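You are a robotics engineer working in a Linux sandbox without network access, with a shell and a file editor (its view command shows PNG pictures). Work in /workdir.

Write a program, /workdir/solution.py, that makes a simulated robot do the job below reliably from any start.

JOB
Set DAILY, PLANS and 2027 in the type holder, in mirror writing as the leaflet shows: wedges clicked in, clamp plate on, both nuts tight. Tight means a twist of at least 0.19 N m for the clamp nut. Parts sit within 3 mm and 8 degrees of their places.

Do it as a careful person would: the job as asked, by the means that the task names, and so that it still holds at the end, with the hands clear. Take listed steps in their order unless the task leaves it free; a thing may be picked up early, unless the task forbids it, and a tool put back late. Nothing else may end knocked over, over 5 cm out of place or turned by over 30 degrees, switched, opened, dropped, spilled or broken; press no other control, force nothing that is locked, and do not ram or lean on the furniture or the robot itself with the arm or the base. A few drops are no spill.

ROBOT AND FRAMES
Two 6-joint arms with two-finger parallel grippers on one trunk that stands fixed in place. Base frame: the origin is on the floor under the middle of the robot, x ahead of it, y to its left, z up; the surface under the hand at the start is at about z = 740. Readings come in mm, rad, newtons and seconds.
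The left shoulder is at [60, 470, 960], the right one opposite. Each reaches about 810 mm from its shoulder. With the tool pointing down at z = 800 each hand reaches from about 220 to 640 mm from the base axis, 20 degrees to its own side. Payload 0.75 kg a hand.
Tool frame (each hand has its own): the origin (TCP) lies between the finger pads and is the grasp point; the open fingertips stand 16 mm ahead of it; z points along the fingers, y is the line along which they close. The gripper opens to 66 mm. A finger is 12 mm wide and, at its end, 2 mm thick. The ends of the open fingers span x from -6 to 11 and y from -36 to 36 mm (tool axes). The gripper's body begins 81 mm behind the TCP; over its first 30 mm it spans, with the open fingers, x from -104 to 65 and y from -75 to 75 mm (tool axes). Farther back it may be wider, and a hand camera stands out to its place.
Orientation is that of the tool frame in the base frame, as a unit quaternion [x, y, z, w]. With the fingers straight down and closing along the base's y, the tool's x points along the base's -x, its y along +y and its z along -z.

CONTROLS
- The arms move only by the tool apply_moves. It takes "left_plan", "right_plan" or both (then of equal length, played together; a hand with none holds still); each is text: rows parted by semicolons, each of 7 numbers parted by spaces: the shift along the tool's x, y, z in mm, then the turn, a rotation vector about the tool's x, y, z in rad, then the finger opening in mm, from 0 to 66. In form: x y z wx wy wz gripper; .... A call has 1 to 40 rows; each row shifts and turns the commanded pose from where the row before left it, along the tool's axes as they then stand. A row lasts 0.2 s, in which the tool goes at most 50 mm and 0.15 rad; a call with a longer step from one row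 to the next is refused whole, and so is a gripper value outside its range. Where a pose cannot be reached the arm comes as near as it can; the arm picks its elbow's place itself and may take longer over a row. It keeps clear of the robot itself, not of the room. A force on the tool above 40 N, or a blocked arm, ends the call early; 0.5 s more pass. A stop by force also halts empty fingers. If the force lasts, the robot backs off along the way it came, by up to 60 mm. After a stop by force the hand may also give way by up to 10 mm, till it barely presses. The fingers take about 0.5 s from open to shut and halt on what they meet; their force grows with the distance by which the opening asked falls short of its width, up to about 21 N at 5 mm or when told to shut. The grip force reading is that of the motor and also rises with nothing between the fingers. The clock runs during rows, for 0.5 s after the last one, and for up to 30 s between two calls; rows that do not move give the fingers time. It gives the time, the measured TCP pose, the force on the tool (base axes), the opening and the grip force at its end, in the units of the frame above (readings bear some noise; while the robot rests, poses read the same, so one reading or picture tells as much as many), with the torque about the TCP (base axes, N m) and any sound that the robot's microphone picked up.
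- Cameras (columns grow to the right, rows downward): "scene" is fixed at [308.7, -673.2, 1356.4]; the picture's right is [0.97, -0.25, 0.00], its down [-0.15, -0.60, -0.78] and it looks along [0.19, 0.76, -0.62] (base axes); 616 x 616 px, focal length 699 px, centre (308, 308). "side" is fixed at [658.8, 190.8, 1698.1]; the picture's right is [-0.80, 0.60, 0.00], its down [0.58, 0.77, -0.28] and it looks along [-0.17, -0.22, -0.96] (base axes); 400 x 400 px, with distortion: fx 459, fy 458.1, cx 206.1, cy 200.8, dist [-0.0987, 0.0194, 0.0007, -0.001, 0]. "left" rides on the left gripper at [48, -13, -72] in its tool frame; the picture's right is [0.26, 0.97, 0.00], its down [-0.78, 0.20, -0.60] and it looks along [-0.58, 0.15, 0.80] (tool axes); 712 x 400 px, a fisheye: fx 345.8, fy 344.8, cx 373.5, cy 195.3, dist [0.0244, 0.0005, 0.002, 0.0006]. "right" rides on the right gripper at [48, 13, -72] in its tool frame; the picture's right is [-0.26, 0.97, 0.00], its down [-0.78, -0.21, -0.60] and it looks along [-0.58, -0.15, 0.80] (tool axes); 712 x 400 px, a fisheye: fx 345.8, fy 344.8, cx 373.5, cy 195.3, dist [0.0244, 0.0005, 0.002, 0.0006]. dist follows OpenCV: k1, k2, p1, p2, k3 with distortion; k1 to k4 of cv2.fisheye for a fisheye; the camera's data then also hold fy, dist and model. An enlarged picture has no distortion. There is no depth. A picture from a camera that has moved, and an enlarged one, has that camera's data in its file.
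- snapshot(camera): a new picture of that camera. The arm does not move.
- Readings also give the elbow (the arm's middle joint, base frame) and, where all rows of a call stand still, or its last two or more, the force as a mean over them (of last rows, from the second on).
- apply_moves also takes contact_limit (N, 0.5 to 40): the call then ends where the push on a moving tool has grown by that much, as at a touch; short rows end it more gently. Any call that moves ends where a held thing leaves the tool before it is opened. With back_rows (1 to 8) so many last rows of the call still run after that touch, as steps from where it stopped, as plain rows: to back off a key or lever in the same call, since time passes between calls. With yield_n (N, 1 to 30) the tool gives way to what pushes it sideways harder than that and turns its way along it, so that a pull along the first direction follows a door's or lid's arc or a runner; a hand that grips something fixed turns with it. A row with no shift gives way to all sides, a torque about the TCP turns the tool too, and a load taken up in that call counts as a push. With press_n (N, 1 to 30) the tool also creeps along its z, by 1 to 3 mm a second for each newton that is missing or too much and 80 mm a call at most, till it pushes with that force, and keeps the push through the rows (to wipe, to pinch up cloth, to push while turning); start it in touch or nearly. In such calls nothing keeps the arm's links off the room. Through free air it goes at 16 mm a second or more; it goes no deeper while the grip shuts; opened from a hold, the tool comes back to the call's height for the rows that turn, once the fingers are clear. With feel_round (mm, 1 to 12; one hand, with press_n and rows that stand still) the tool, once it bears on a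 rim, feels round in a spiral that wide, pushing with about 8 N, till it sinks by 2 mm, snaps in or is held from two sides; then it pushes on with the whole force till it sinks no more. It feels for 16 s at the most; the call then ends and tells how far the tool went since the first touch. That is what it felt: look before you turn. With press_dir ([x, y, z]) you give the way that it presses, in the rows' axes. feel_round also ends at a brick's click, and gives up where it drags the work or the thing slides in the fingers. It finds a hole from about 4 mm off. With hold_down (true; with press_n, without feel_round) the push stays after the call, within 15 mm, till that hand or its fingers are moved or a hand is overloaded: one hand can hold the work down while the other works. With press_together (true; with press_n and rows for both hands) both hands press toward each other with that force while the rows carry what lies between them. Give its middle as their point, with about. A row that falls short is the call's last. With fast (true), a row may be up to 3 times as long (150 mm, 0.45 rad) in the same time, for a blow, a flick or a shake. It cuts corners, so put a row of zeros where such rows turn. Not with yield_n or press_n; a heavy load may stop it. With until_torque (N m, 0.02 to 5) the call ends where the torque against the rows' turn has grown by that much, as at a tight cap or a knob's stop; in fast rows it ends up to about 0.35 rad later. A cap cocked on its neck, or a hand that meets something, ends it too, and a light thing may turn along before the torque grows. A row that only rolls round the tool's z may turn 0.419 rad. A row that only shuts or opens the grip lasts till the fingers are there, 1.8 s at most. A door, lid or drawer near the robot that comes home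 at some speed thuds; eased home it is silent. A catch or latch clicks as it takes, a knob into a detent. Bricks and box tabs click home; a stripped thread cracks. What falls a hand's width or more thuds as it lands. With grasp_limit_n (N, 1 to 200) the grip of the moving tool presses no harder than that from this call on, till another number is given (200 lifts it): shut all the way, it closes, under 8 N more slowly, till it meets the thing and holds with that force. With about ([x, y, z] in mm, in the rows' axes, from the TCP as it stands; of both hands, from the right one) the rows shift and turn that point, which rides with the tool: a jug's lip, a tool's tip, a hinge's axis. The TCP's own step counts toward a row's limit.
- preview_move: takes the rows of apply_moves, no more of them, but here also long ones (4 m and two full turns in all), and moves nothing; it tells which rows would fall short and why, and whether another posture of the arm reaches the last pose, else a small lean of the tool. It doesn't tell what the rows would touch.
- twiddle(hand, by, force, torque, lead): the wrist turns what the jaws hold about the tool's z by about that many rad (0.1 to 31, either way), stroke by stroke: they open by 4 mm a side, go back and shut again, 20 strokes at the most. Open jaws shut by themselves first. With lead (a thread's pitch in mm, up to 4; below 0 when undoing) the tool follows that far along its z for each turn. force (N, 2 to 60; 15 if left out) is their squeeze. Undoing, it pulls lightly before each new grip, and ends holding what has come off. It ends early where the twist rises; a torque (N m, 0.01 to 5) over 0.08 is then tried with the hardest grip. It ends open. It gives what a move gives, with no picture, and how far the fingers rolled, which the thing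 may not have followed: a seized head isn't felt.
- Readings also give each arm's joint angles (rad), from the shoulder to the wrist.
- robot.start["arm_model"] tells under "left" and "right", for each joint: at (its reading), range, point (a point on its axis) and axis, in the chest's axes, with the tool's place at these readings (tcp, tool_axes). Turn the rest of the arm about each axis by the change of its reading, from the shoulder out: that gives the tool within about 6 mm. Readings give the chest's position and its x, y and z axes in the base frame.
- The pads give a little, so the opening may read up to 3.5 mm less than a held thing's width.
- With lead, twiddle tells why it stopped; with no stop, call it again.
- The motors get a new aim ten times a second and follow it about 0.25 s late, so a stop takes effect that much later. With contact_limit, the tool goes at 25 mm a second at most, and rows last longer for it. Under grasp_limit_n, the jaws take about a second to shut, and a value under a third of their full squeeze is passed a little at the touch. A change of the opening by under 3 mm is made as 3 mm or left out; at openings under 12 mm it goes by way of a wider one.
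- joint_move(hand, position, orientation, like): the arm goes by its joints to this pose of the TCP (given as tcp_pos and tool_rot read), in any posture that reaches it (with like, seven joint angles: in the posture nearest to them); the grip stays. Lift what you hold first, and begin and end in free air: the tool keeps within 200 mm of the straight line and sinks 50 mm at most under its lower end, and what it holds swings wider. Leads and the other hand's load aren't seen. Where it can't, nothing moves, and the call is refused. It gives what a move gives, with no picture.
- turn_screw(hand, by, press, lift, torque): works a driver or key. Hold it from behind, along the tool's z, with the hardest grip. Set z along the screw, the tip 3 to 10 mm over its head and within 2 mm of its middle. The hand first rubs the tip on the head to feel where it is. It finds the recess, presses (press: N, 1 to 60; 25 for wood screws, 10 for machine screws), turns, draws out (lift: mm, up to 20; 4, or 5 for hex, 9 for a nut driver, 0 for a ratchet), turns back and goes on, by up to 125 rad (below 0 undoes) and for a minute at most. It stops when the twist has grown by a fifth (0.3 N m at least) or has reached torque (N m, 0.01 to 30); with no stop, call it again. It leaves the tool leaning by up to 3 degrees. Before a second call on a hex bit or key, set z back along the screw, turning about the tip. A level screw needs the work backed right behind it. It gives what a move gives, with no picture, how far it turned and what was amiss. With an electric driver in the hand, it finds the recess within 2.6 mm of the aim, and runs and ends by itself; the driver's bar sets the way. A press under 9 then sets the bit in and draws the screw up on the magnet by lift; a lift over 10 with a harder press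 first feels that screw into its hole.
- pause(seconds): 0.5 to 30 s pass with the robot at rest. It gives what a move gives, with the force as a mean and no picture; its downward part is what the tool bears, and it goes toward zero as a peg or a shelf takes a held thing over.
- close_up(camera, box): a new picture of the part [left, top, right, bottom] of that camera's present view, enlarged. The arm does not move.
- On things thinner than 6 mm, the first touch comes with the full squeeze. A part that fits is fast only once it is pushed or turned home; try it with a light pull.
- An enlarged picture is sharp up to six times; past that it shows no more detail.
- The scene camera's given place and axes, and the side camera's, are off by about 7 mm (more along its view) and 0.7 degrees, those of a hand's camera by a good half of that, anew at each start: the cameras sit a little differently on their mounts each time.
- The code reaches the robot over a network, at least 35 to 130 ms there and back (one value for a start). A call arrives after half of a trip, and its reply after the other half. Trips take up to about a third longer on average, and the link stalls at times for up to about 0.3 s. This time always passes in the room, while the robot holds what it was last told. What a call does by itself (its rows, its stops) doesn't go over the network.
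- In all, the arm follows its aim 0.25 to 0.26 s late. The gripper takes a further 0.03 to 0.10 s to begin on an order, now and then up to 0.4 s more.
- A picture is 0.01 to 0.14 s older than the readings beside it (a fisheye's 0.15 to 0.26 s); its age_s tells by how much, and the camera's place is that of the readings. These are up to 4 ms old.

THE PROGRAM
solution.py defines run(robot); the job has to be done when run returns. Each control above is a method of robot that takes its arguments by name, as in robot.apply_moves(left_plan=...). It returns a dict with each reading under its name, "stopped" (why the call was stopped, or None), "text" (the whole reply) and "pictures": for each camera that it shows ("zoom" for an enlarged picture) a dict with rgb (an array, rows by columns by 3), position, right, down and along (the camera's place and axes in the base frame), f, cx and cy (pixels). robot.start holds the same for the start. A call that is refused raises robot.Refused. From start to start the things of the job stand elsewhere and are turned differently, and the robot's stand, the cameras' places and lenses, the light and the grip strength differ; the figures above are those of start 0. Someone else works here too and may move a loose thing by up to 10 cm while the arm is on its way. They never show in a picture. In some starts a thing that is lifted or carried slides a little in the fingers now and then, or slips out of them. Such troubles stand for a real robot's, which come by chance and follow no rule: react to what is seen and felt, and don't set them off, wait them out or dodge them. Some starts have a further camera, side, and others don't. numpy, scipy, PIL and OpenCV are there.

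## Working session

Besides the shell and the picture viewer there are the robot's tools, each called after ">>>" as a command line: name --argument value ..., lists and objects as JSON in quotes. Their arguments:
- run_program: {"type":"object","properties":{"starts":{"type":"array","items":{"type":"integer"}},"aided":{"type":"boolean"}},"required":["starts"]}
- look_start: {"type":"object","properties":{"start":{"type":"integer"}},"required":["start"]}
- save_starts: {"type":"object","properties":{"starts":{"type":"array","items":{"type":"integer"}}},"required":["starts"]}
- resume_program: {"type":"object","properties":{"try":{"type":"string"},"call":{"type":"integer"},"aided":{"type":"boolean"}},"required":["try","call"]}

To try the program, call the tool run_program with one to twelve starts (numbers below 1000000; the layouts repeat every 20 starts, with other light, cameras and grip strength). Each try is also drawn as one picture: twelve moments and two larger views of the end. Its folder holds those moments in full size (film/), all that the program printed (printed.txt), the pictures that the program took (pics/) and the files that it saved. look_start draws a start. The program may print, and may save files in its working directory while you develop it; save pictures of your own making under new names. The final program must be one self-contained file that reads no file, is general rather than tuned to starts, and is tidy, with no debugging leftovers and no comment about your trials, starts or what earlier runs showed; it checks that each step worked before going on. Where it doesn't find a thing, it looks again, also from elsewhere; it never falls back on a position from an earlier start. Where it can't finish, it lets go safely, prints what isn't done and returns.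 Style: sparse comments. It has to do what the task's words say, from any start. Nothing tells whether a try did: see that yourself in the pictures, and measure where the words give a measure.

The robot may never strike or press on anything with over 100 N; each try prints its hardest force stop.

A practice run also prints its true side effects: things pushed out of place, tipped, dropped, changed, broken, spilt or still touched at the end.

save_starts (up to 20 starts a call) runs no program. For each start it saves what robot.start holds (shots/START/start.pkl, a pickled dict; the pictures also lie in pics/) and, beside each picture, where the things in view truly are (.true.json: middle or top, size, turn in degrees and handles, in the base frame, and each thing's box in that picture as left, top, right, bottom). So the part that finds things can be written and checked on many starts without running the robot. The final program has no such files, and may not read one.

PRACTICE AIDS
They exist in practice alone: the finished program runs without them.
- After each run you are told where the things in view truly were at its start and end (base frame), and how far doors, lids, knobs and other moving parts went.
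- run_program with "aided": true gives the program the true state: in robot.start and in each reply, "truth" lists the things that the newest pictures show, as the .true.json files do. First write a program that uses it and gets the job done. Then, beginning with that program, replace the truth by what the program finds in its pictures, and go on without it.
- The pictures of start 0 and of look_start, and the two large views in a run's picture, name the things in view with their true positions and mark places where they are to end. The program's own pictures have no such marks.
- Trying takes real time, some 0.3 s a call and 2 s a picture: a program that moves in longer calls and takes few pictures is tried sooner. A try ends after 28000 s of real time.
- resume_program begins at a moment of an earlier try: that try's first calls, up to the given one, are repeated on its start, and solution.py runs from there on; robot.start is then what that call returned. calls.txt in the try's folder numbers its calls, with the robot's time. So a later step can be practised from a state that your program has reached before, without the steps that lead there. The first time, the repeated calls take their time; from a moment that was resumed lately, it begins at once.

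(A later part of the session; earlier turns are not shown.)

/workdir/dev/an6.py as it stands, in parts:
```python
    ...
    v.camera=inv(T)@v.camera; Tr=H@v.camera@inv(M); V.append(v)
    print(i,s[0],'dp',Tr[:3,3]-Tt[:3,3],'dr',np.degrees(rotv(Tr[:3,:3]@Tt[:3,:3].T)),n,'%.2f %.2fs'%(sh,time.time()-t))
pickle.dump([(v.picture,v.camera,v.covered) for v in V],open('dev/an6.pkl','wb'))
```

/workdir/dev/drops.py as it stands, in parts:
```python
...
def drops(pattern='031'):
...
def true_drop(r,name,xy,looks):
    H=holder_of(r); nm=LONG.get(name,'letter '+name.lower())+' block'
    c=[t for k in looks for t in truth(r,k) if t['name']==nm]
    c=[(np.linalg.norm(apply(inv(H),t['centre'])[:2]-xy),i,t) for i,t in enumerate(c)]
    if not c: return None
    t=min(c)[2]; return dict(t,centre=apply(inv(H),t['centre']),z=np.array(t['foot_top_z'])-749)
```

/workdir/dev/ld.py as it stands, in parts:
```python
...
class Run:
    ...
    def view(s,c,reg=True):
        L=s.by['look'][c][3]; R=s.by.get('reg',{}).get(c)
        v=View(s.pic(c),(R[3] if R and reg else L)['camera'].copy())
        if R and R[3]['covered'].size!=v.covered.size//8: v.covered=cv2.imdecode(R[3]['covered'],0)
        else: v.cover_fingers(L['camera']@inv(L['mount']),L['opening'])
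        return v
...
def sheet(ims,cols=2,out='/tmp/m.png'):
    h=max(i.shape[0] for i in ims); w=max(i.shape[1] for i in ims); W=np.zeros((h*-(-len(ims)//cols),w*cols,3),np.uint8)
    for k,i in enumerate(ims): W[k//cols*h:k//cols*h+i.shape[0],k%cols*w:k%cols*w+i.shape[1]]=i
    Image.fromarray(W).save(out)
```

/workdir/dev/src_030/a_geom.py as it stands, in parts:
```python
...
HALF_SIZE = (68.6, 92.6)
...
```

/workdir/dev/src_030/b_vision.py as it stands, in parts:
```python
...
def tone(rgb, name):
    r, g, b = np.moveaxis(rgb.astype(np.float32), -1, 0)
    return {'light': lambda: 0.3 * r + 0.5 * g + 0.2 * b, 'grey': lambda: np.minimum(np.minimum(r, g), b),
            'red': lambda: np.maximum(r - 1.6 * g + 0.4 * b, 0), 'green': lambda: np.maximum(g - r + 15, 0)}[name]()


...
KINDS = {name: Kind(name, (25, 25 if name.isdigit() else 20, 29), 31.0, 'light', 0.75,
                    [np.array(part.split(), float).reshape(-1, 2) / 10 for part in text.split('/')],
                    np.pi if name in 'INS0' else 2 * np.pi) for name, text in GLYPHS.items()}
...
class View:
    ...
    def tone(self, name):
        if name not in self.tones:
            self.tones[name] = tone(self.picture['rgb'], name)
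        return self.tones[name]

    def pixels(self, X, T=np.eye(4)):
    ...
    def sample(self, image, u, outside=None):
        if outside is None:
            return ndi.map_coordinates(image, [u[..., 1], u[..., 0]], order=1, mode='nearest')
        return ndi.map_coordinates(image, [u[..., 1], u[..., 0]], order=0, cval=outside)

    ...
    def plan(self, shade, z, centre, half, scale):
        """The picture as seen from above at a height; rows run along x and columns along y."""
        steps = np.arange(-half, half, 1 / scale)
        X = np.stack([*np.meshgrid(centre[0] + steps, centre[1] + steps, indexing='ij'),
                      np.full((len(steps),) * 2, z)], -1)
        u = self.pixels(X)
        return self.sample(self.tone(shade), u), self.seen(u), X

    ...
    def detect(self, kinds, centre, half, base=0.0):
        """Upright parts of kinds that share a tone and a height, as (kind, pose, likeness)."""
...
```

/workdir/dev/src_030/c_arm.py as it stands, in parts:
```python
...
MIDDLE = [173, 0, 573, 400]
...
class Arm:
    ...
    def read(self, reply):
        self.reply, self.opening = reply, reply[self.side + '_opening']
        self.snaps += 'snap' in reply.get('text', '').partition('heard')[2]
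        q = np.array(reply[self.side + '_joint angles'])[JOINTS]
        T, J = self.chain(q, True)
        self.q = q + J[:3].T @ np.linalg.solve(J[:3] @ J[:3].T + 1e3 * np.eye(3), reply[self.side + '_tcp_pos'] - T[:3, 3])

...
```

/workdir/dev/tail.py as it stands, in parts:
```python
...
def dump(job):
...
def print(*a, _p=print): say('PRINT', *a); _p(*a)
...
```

```bash
cd /workdir && python3 dev/drops.py && cp /tmp/m.png /tmp/drops.png && python3 - <<'E'
__name__='x'; exec(open('/workdir/dev/drops.py').read())
D=drops()
for i,(r,name,side,xy,looks) in enumerate(D):
    if name in('wedge','nut'): continue
    t=true_drop(r,name,xy,looks)
    if t: print(i,r.dir[-4:],name,side,looks,t['centre'],'z',t['z'],'tilt',t.get('tilt'),'yaw',t.get('yaw'))
E
```

```text
1 2000 7 right [74, 75, 77] [  15.0 -240.0   12.0] z [ 0.0 25.0] tilt 90 yaw -155.0
2 2000 D right [87, 88, 90] [-45.0  49.0  27.0] z [12.0 43.0] tilt 0 yaw -90.0
4 2000 S left [116, 117, 119] [-37.0 136.0  15.0] z [ 0.0 31.0] tilt 0 yaw -90.0
5 2000 A left [128, 129, 131] [ -7.0 115.0  15.0] z [ 0.0 31.0] tilt 0 yaw -90.0
6 2000 N right [142, 143, 145] [  21.0 -198.0   15.0] z [ 0.0 31.0] tilt 0 yaw -90.0
8 2000 2 left [170, 171, 173] [-47.0 211.0  12.0] z [ 0.0 25.0] tilt 90 yaw -37.0
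9 2000 0 right [184, 185, 187] [ -37.0 -246.0   15.0] z [ 0.0 31.0] tilt 0 yaw -90.0
10 2000 P left [198, 199, 201] [10.0 84.0 31.0] z [19.0 44.0] tilt 90 yaw -139.0
12 2001 N right [71, 72, 74] [ 0.0 41.0 27.0] z [12.0 43.0] tilt 0 yaw -90.0
14 2001 D right [97, 98, 100] [ -16.0 -279.0   12.0] z [ 0.0 25.0] tilt 90 yaw -108.0
15 2001 2 left [110, 111, 113] [-12.0 123.0  15.0] z [ 0.0 31.0] tilt 0 yaw -89.0
16 2001 A left [122, 123, 125] [ 19.0 149.0  15.0] z [ 0.0 31.0] tilt 0 yaw -89.0
17 2001 P left [143, 144, 146] [21.0 64.0 31.0] z [19.0 44.0] tilt 90 yaw 146.0
18 2001 S left [155, 156, 158] [-40.0 115.0  10.0] z [ 0.0 20.0] tilt 90 yaw 119.0
20 2001 0 right [187, 188, 190] [ 8.0 13.0 30.0] z [11.0 48.0] tilt 62 yaw -91.0
23 2002 7 right [82, 83, 85] [-60.7  37.9  31.0] z [19.0 44.0] tilt 90 yaw -90.0
24 2002 S left [97, 98, 100] [-42.5 141.3  15.0] z [ 0.0 31.0] tilt 0 yaw -92.0
25 2002 2 left [109, 110, 112] [-26.1 179.6  12.0] z [ 0.0 25.0] tilt 90 yaw -137.0
26 2002 N right [123, 124, 126] [-13.3 -41.2  34.0] z [19.0 50.0] tilt 0 yaw -89.0
27 2002 A left [137, 138, 140] [ 22.6 138.4  15.0] z [ 0.0 31.0] tilt 0 yaw -91.0
28 2002 P left [149, 150, 152] [ 1.6 79.0 34.0] z [18.0 51.0] tilt 4 yaw -90.0
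29 2002 D right [163, 164, 166] [-43.3  16.2  30.0] z [12.0 49.0] tilt 20 yaw -77.0
31 2002 0 right [188, 189, 191] [-10.3 -41.2  65.0] z [50.0 81.0] tilt 0 yaw -87.0
32 2003 7 right [138, 139, 141] [  23.0 -248.0   15.0] z [ 0.0 31.0] tilt 0 yaw -90.0
33 2003 P left [152, 153, 155] [-17.0 318.0  10.0] z [ 0.0 20.0] tilt 90 yaw -136.0
34 2003 N right [164, 165, 167] [-18.0 -22.0  29.0] z [19.0 39.0] tilt 90 yaw 20.0
35 2003 0 right [177, 178, 180] [ 22.0 -79.0  43.0] z [28.0 59.0] tilt 0 yaw -90.0
37 2003 A left [205, 206, 208] [-24.0  88.0  34.0] z [19.0 50.0] tilt 0 yaw -90.0
39 2003 S left [233, 234, 236] [-26.0 126.0  15.0] z [ 0.0 31.0] tilt 0 yaw -90.0
40 2003 2 left [247, 248, 250] [-46.0 206.0  15.0] z [ 0.0 31.0] tilt 0 yaw -90.0
41 2003 D right [261, 262, 264] [   2.0 -173.0   15.0] z [ 0.0 31.0] tilt 0 yaw -89.0
44 2004 7 right [79, 80, 82] [-61.0  46.0  31.0] z [19.0 44.0] tilt 90 yaw -90.0
46 2004 2 left [107, 108, 110] [  3.0 114.0  12.0] z [ 0.0 25.0] tilt 90 yaw 17.0
47 2004 D right [121, 122, 124] [-29.0  29.0  31.0] z [19.0 44.0] tilt 90 yaw -119.0
48 2004 0 right [134, 135, 137] [ -22.0 -212.0   15.0] z [ 0.0 31.0] tilt 0 yaw -90.0
50 2004 S left [163, 164, 166] [-40.0 128.0  15.0] z [ 0.0 31.0] tilt 0 yaw -90.0
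51 2004 P left [175, 176, 178] [-33.0 287.0  15.0] z [ 0.0 31.0] tilt 0 yaw -90.0
52 2004 N right [192, 193, 195] [-7.0 43.0 30.0] z [12.0 48.0] tilt 70 yaw -109.0
53 2005 2 left [60, 61, 63] [ 38.0 116.0  12.0] z [ 0.0 25.0] tilt 90 yaw -128.0
55 2005 P left [89, 90, 92] [-13.0 155.0  12.0] z [ 0.0 25.0] tilt 90 yaw -100.0
56 2005 N right [102, 103, 105] [ 45.0 -16.0  22.0] z [12.0 32.0] tilt 90 yaw 159.0
57 2005 0 right [114, 115, 117] [ 0.0 43.0 27.0] z [12.0 43.0] tilt 0 yaw -90.0
58 2005 S left [131, 132, 134] [-42.0 135.0  15.0] z [ 0.0 31.0] tilt 0 yaw -90.0
59 2005 7 right [145, 146, 148] [ 48.0 -46.0  37.0] z [18.0 56.0] tilt 59 yaw -90.0
62 2005 A left [185, 186, 188] [ 30.0 145.0  15.0] z [ 0.0 31.0] tilt 0 yaw -88.0
63 2005 D right [200, 201, 203] [  -7.0 -144.0   12.0] z [ 0.0 25.0] tilt 90 yaw -89.0
64 2006 S left [84, 85, 87] [-32.0 127.0  15.0] z [ 0.0 31.0] tilt 0 yaw -91.0
66 2006 N right [112, 113, 115] [-12.0 -77.0  43.0] z [28.0 59.0] tilt 0 yaw -90.0
67 2006 7 right [124, 125, 127] [ 45.0 -24.0  28.0] z [12.0 43.0] tilt 90 yaw -178.0
68 2006 0 right [136, 137, 139] [-11.0 -64.0  40.0] z [28.0 53.0] tilt 90 yaw -97.0
70 2006 P left [162, 163, 165] [ 20.0 115.0  15.0] z [ 0.0 31.0] tilt 0 yaw -86.0
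71 2006 2 left [174, 175, 177] [-32.0 122.0  12.0] z [ 0.0 25.0] tilt 90 yaw -178.0
72 2006 A left [187, 188, 190] [  0.0 132.0  12.0] z [ 0.0 25.0] tilt 90 yaw -75.0
74 2006 D right [213, 214, 216] [-12.0 -66.0  68.0] z [53.0 84.0] tilt 0 yaw -84.0
76 2007 A left [73, 74, 76] [ 15.0 120.0  15.0] z [ 0.0 31.0] tilt 0 yaw -90.0
77 2007 P left [85, 86, 88] [-40.0 268.0  46.0] z [29.0 64.0] tilt 10 yaw -90.0
80 2007 0 right [123, 124, 126] [ -47.0 -205.0   15.0] z [ 0.0 31.0] tilt 0 yaw -89.0
81 2007 N right [135, 136, 138] [  31.0 -108.0   15.0] z [ 0.0 31.0] tilt 0 yaw -89.0
82 2007 2 left [152, 153, 155] [ 21.0 207.0  15.0] z [ 0.0 31.0] tilt 0 yaw -90.0
83 2007 D right [168, 169, 171] [ -46.0 -174.0   15.0] z [ 0.0 31.0] tilt 0 yaw -90.0
84 2007 7 right [180, 181, 183] [  27.0 -184.0   15.0] z [ 0.0 31.0] tilt 0 yaw -89.0
85 2007 S left [195, 196, 198] [-38.0 139.0  15.0] z [ 0.0 31.0] tilt 0 yaw -90.0
```

View /tmp/drops.png

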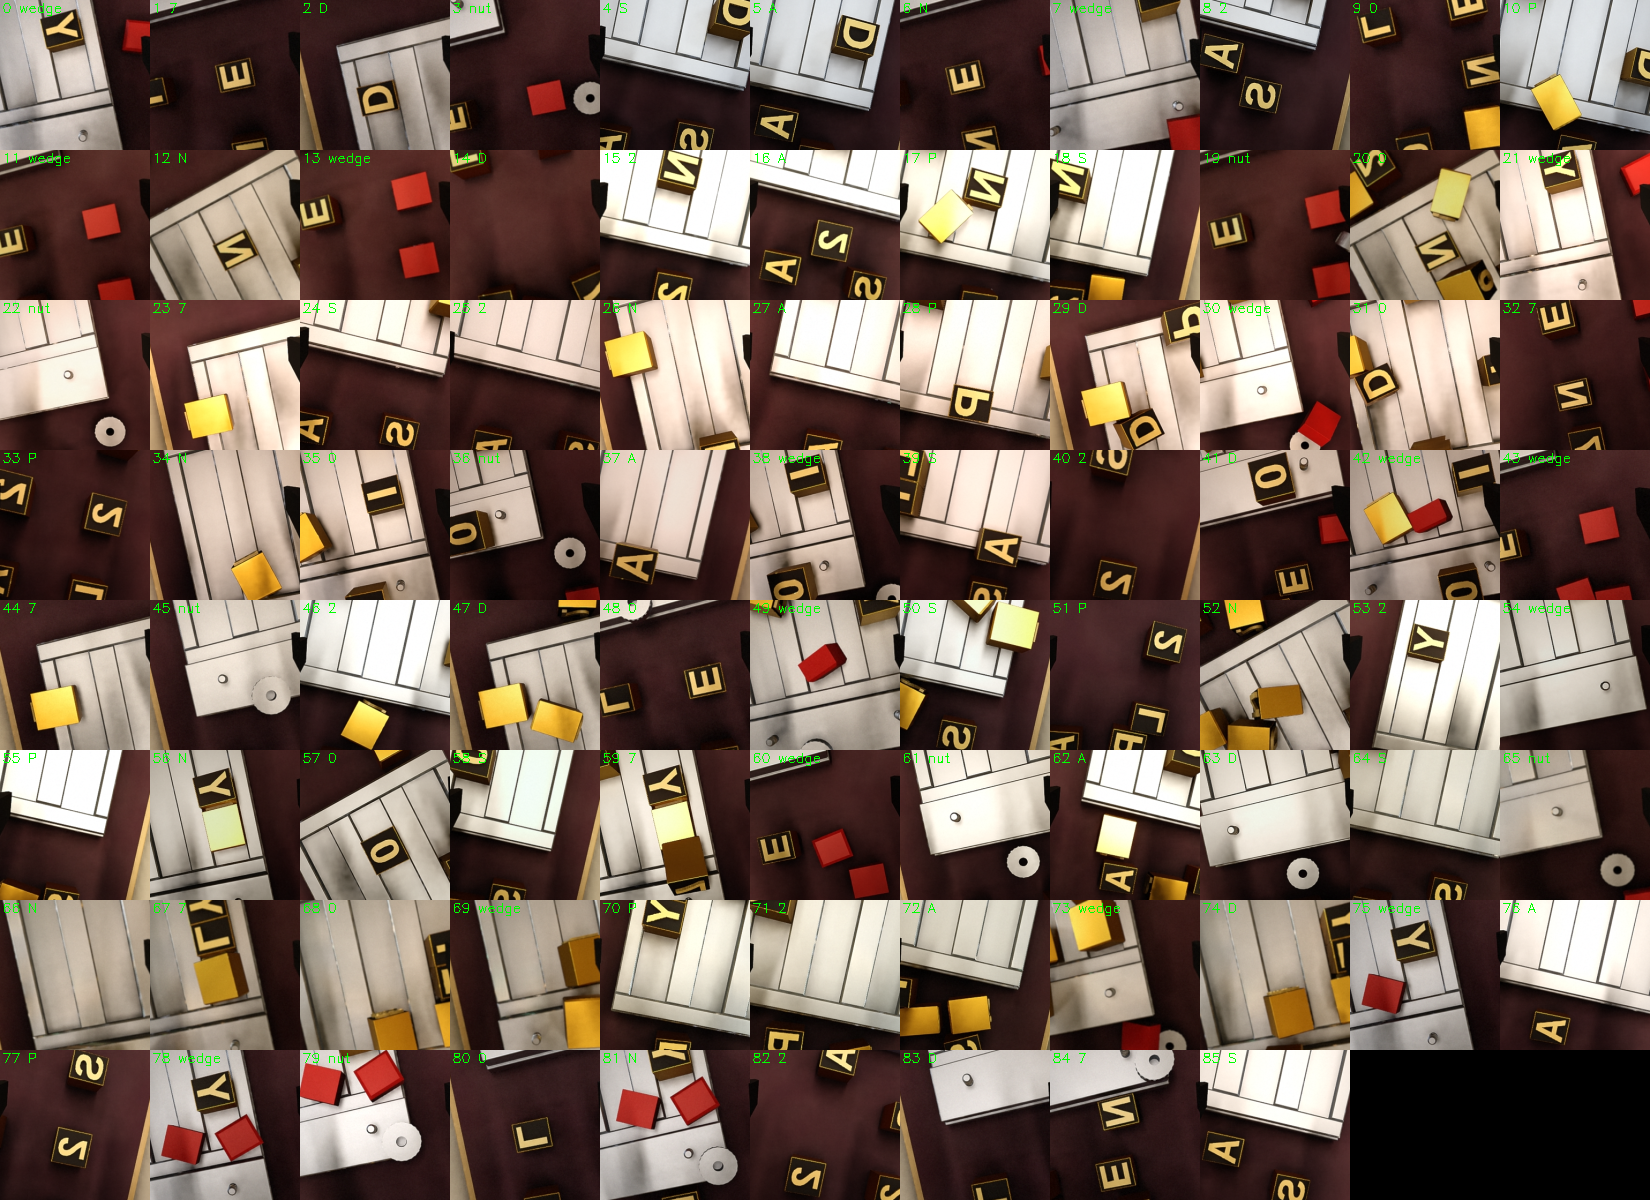

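```bash
cd /workdir && python3 - <<'E'
__name__='x'; exec(open('/workdir/dev/drops.py').read())
D=drops(); ims=[]
for i,(r,name,side,xy,looks) in enumerate(D):
    if name!='wedge': continue
    for c in looks[1:]:
        v=r.view(c)
        image,seen,X=v.plan('red',16,xy,90,1.0)
        m=cv2.morphologyEx((image>35).astype(np.uint8),cv2.MORPH_OPEN,np.ones((8,8),np.uint8))
        n,lab,st,ce=cv2.connectedComponentsWithStats(m)
        P=[X[0,0,:2]+c_[::-1] for c_ in ce[1:]]
        P=[p for p in P if min(np.linalg.norm(p-q) for q in [(90,-150),(90,-208),(90,-266)])>12]
        if not P: continue
        p=min(P,key=lambda p:np.linalg.norm(p-xy))
        u=v.pixels([*p,16]).astype(int)
        im=np.pad(v.picture['rgb'],((200,200),(200,200),(0,0)))[u[1]+110:u[1]+290,u[0]+110:u[0]+290].copy()
        f=[d for d in v.detect([KINDS['wedge']],p,40,0 if abs(p[1])>100 else 16) if np.linalg.norm(d[1][:2,3]-p)<15]
        cv2.putText(im,'%d %s'%(i,p.round()),(2,12),0,0.45,(0,255,0),1)
        if f: cv2.putText(im,'z%.0f a%.2f'%(f[0][1][2,3],f[0][2]),(2,172),0,0.45,(0,255,0),1)
        ims.append(im)
sheet(ims,8)
E
```

```text
(no output)
```

View /tmp/m.png

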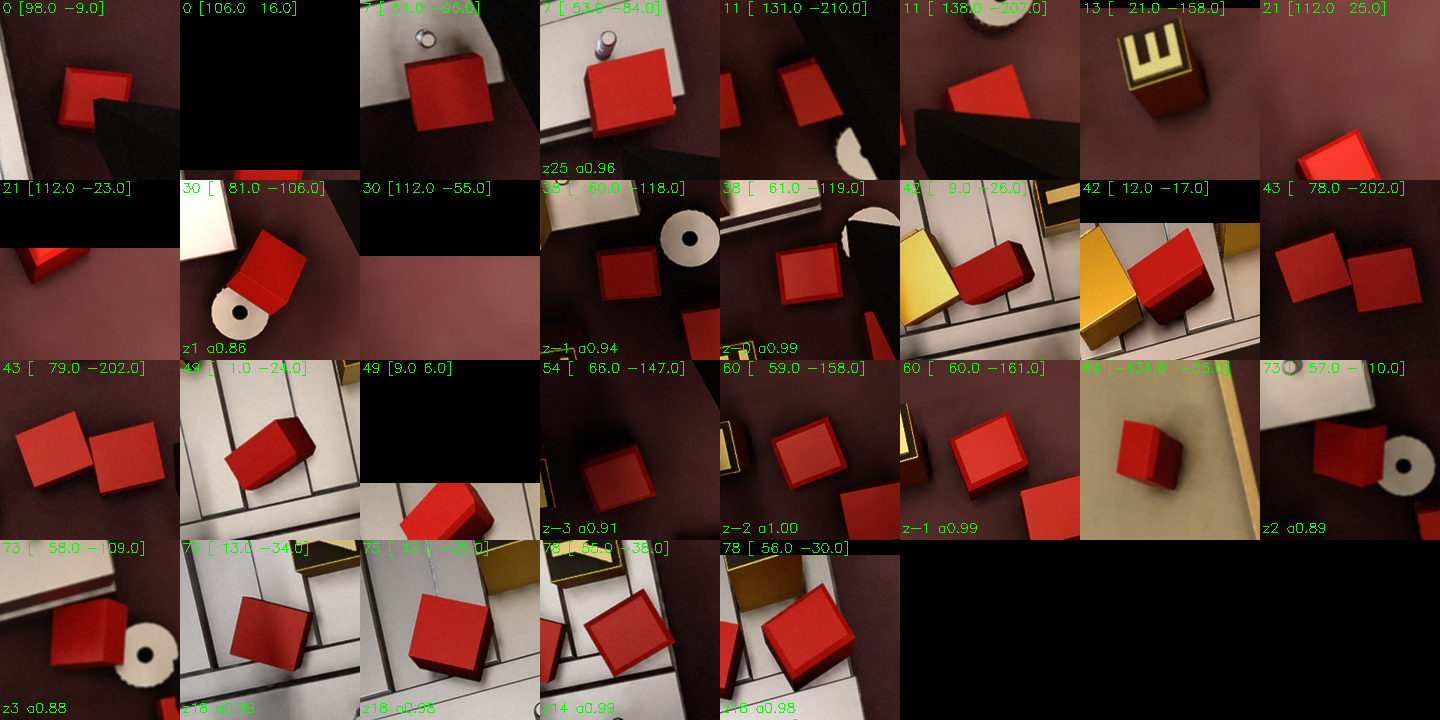

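```bash
cd /workdir && cat dev/slips.py | head -30; python3 dev/slips.py 2>&1 | cut -c1-170 | tail -40
```

```text
import glob,pickle,re,sys,numpy as np
for d in sorted(glob.glob('/workdir/runs/0[23]*')):
    try: txt=open(d+'/log.txt').read().split('\n')
    except: continue
    ev=[(i,l) for i,l in enumerate(txt) if '>>' in l and 'held thing' in l]
    if not ev: continue
    L=pickle.load(open(d+'/log.pkl','rb'))['log']; calls={e[1]:e for e in L if e[0]=='call'}
    for i,l in ev:
        c=int(l.split()[0]); row=int(re.search(r'row (\d+)',l).group(1)); side=re.search(r'\((\w+) hand',l).group(1)
        pk=[x for x in txt[:i] if '== pick' in x][-1].split()
        g=[x for x in txt[:i] if 'grip %s 0'%side[0] in x][-1].split()
        gc=int(g[0]); e=calls[c]; n=len(e[3][side+'_plan'].split(';'))
        p0=np.array(calls[gc][4][side+'_tcp_pos']); p=np.array(e[4][side+'_tcp_pos'])
        heard=re.findall(r'heard[^\n]*',e[4]['text'])
        print(d[14:].ljust(15),c,pk[-1].ljust(6),'pick#%d'%sum('== pick' in x for x in txt[:i]),'calls since grip',c-gc,'row %d/%d'%(row,n),'dt %.1f'%(e[4]['t']-calls[gc][4]['t']),'moved',np.round(p-p0),'F',g[5],heard)
022_start8      504 plate  pick#20 calls since grip 1 row 7/27 dt 2.5 moved [-1. -1. 71.] F 24.50 []
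022_start8      758 nut    pick#23 calls since grip 1 row 12/12 dt 4.4 moved [ 2. -5. -3.] F 24.40 []
023_start0      331 nut    pick#3 calls since grip 34 row 7/7 dt 65.0 moved [11. -6.  2.] F 21.00 []
023_start1      194 nut    pick#2 calls since grip 42 row 3/7 dt 74.3 moved [  6. -14.  -1.] F 32.00 []
023_start1      411 nut    pick#3 calls since grip 44 row 7/7 dt 77.6 moved [10. -8.  1.] F 32.10 []
023_start11     353 nut    pick#3 calls since grip 34 row 4/7 dt 59.4 moved [ 9. -6.  0.] F 33.00 []
023_start8      178 nut    pick#2 calls since grip 22 row 1/7 dt 39.5 moved [10. -8.  3.] F 24.10 []
023_start8      337 nut    pick#3 calls since grip 4 row 5/7 dt 7.2 moved [ 8. -4.  1.] F 23.50 []
024_start11     233 nut    pick#2 calls since grip 1 row 3/3 dt 1.6 moved [ 9. -5.  1.] F 33.30 []
024_start11     249 nut    pick#2 calls since grip 8 row 2/2 dt 9.2 moved [-1.  1. -1.] F 25.80 []
026_start22     837 nut    pick#21 calls since grip 1 row 27/39 dt 11.5 moved [-11.   0.   0.] F 29.90 []
026_start22     850 nut    pick#21 calls since grip 1 row 23/39 dt 8.1 moved [-9. -1.  1.] F 29.80 []
026_start25     801 nut    pick#21 calls since grip 1 row 33/39 dt 11.3 moved [-5. -3.  1.] F 32.90 []
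026_start29     656 nut    pick#23 calls since grip 1 row 21/39 dt 6.6 moved [ -3. -10.  -0.] F 28.00 []
026_start29     662 nut    pick#23 calls since grip 1 row 26/39 dt 8.4 moved [-12.  -5.  -0.] F 27.70 []
026_start29     755 nut    pick#23 calls since grip 1 row 28/39 dt 10.3 moved [-12.  -4.  -1.] F 27.80 []
026_start33     598 nut    pick#20 calls since grip 1 row 25/39 dt 9.2 moved [-6. -4. -2.] F 32.80 []
026_start34     710 nut    pick#22 calls since grip 1 row 32/39 dt 12.1 moved [-10.  -3.  -2.] F 27.60 []
026_start34     716 nut    pick#22 calls since grip 1 row 31/39 dt 11.1 moved [-14.  -0.  -1.] F 28.10 []
026_start34     1032 nut    pick#23 calls since grip 1 row 39/39 dt 12.7 moved [-6. -1. -2.] F 28.70 []
026_start36     307 L      pick#11 calls since grip 1 row 5/21 dt 1.9 moved [ 1.  0. 57.] F 28.80 []
026_start36     338 L      pick#12 calls since grip 1 row 6/21 dt 2.1 moved [ 3. -2. 58.] F 29.00 []
026_start36     436 7      pick#16 calls since grip 1 row 6/27 dt 2.1 moved [ 2.  0. 59.] F 29.30 []
026_start36     883 nut    pick#26 calls since grip 1 row 29/39 dt 10.1 moved [-11.  -4.  -2.] F 28.80 []
026_start37     319 7      pick#13 calls since grip 1 row 5/27 dt 2.2 moved [-1. -0. 60.] F 33.20 []
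026_start37     395 0      pick#16 calls since grip 1 row 13/21 dt 3.7 moved [ -2. 138.  58.] F 32.70 []
026_start37     599 nut    pick#23 calls since grip 1 row 5/24 dt 2.1 moved [-2.  3. 62.] F 33.40 []
027_start22     103 nut    pick#2 calls since grip 2 row 6/12 dt 4.0 moved [  6. -12.   1.] F 30.20 []
027_start36     563 nut    pick#3 calls since grip 1 row 12/23 dt 4.2 moved [3. 2. 0.] F 28.60 []
030_start1001   58 L      pick#2 calls since grip 1 row 5/16 dt 2.0 moved [ 0. -0. 58.] F 28.20 []
030_start1001   381 0      pick#15 calls since grip 1 row 5/24 dt 2.0 moved [ 2. -1. 60.] F 28.20 []
030_start1003   275 A      pick#12 calls since grip 1 row 11/23 dt 3.1 moved [ -5. -76.  63.] F 32.10 []
030_start1005   57 L      pick#2 calls since grip 1 row 5/19 dt 2.1 moved [ 0. -1. 59.] F 23.30 []
030_start1005   301 7      pick#13 calls since grip 1 row 6/24 dt 2.1 moved [ 2.  0. 58.] F 24.20 []
030_start1005   621 nut    pick#25 calls since grip 1 row 5/24 dt 2.0 moved [ 0.  0. 61.] F 23.80 []
030_start1005   894 nut    pick#27 calls since grip 1 row 4/12 dt 2.3 moved [ 4. -0.  3.] F 23.80 []
030_start1006   237 L      pick#10 calls since grip 1 row 17/24 dt 4.4 moved [  37. -228.   61.] F 32.80 []
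030_start1009   184 D      pick#8 calls since grip 1 row 6/26 dt 2.0 moved [ 2.  0. 58.] F 33.20 []
030_start1009   577 nut    pick#23 calls since grip 1 row 13/24 dt 3.6 moved [-88.  78.  74.] F 33.20 []
030_start1010   61 Y      pick#2 calls since grip 1 row 12/22 dt 3.5 moved [48. 96. 61.] F 32.80 []
```

View /workdir/start0/pics/000_scene.png

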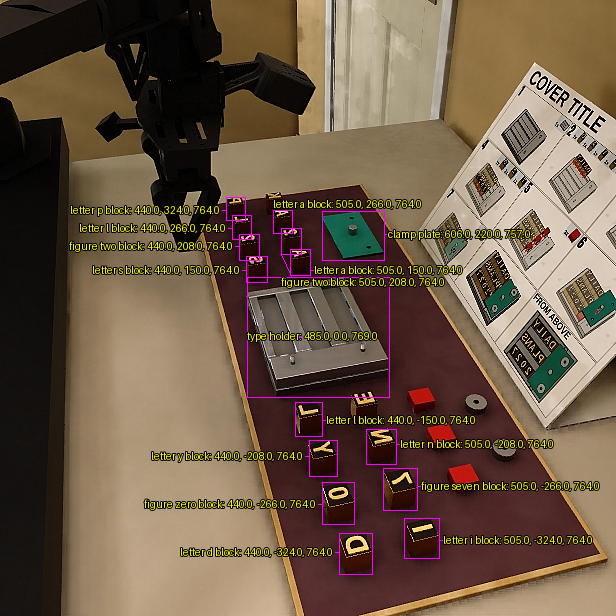

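```bash
cd /workdir && cat > /tmp/p1.py <<'E'
__name__='x'; exec(open('/workdir/dev/drops.py').read())
D=drops(); ims=[]
for i,(r,name,side,xy,looks) in enumerate(D):
    if name in('wedge','nut'): continue
    t=true_drop(r,name,xy,looks)
    if not t or t['tilt']<8: continue
    for c in looks[1:2]:
        v=r.view(c)
        R,G,B=np.moveaxis(cv2.GaussianBlur(v.picture['rgb'],(0,0),1).astype(np.float32),-1,0)
        v.tones['brass']=(G-B)/(G+20)
        image,seen,X=v.plan('brass',t['z'][1],t['centre'][:2],45,1.5)
        rgb=np.stack([v.sample(v.picture['rgb'][...,k],v.pixels(X)) for k in range(3)],-1)
        g=cv2.applyColorMap(np.clip(image*255/0.8,0,255).astype(np.uint8),cv2.COLORMAP_JET)[...,::-1]*seen[...,None]
        im=np.hstack([rgb,g]).astype(np.uint8).copy(); cv2.putText(im,'%d %s'%(i,name),(2,12),0,0.45,(0,255,0),1); ims.append(im)
sheet(ims,5)
E
python3 /tmp/p1.py
```

```text
(no output)
```

View /tmp/m.png

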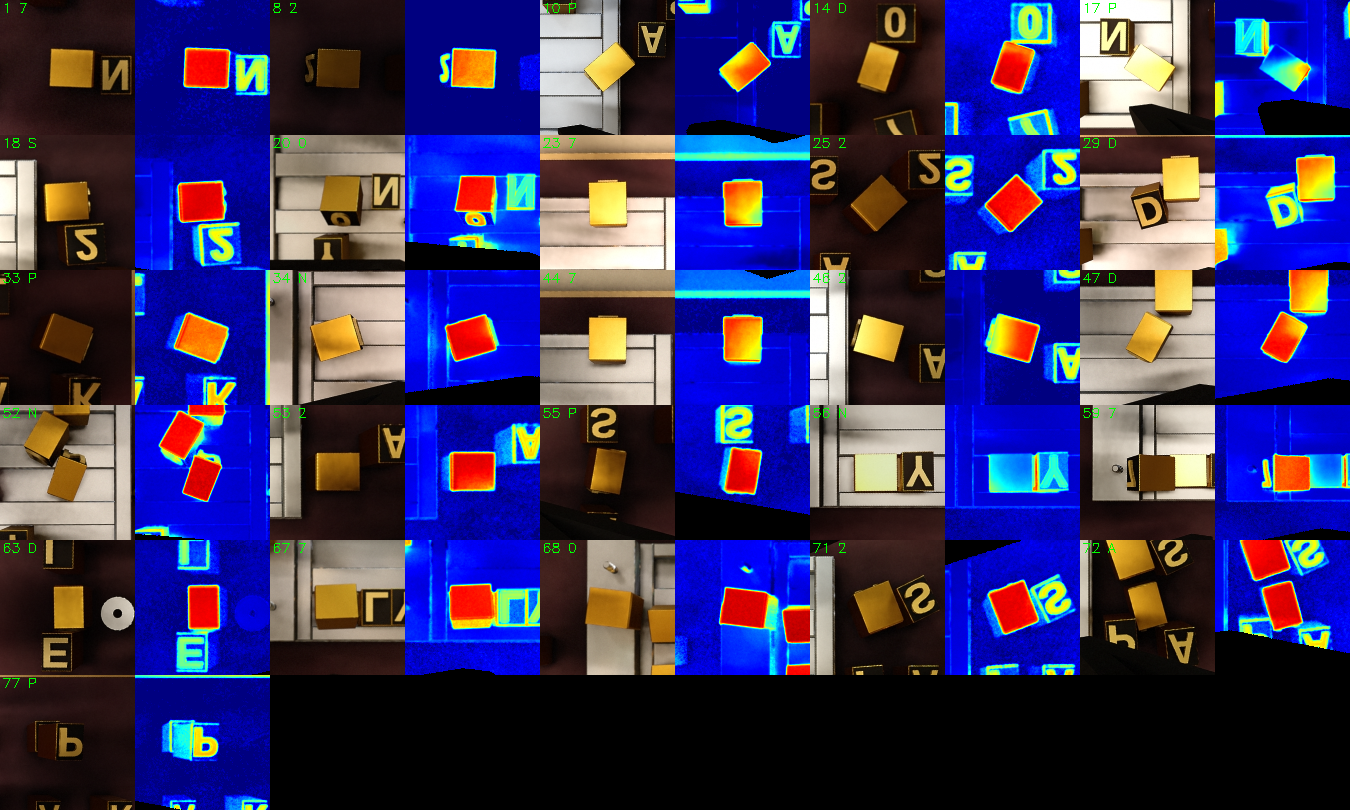

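```bash
cd /workdir && cat > /tmp/p2.py <<'E'
__name__='x'; exec(open('/workdir/dev/drops.py').read())
K=KINDS['wedge']
def rim(v,T,shade):
    out=[]
    a,b=(np.log(v.sample(v.tone(shade),v.pixels(K.edges.X+d*K.edges.inward,T))+10) for d in (1.1,3.3))
    w=(np.abs(K.edges.X[:,:2]).min(1)<8)
    return np.median(np.abs(a-b)[w]), np.median((b-a)[w])
D=drops(); ims=[]; rows=[]
seen=set()
for r in {d[0].dir:d[0] for d in D}.values():
    for c,e in r.by['look'].items():
        if e[3]['box']!=MIDDLE or c not in r.file: continue
        v=r.view(c); cen=v.camera[:2,3]
        for base in (0,16):
          for k,T,a in v.detect([K],cen,130,base):
            if bool(base)!=bool((np.abs(T[:2,3])<HALF_SIZE).all()): continue
            u=v.pixels([0,0,16],T).astype(int); s=int(v.picture['f']/v.camera[2,3]*22)
            im=np.pad(v.picture['rgb'],((200,200),(200,200),(0,0)))[u[1]+200-s:u[1]+200+s,u[0]+200-s:u[0]+200+s]
            rows.append((rim(v,T,'light'),rim(v,T,'grey'),cv2.resize(im,(80,80),interpolation=cv2.INTER_CUBIC),T[2,3]-base,a))
pickle.dump(rows,open('/tmp/rim.pkl','wb'))
rows.sort(key=lambda r:-r[1][1]); print(len(rows))
for r_ in rows[:126]:
    im=r_[2].copy(); cv2.putText(im,'%.2f %.2f'%(r_[1][1],r_[0][1]),(2,10),0,0.35,(0,255,0),1); ims.append(im)
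sheet(ims,18)
E
time python3 /tmp/p2.py
```

```text
166
real	0m30.397s
user	0m30.184s
sys	0m0.397s
```

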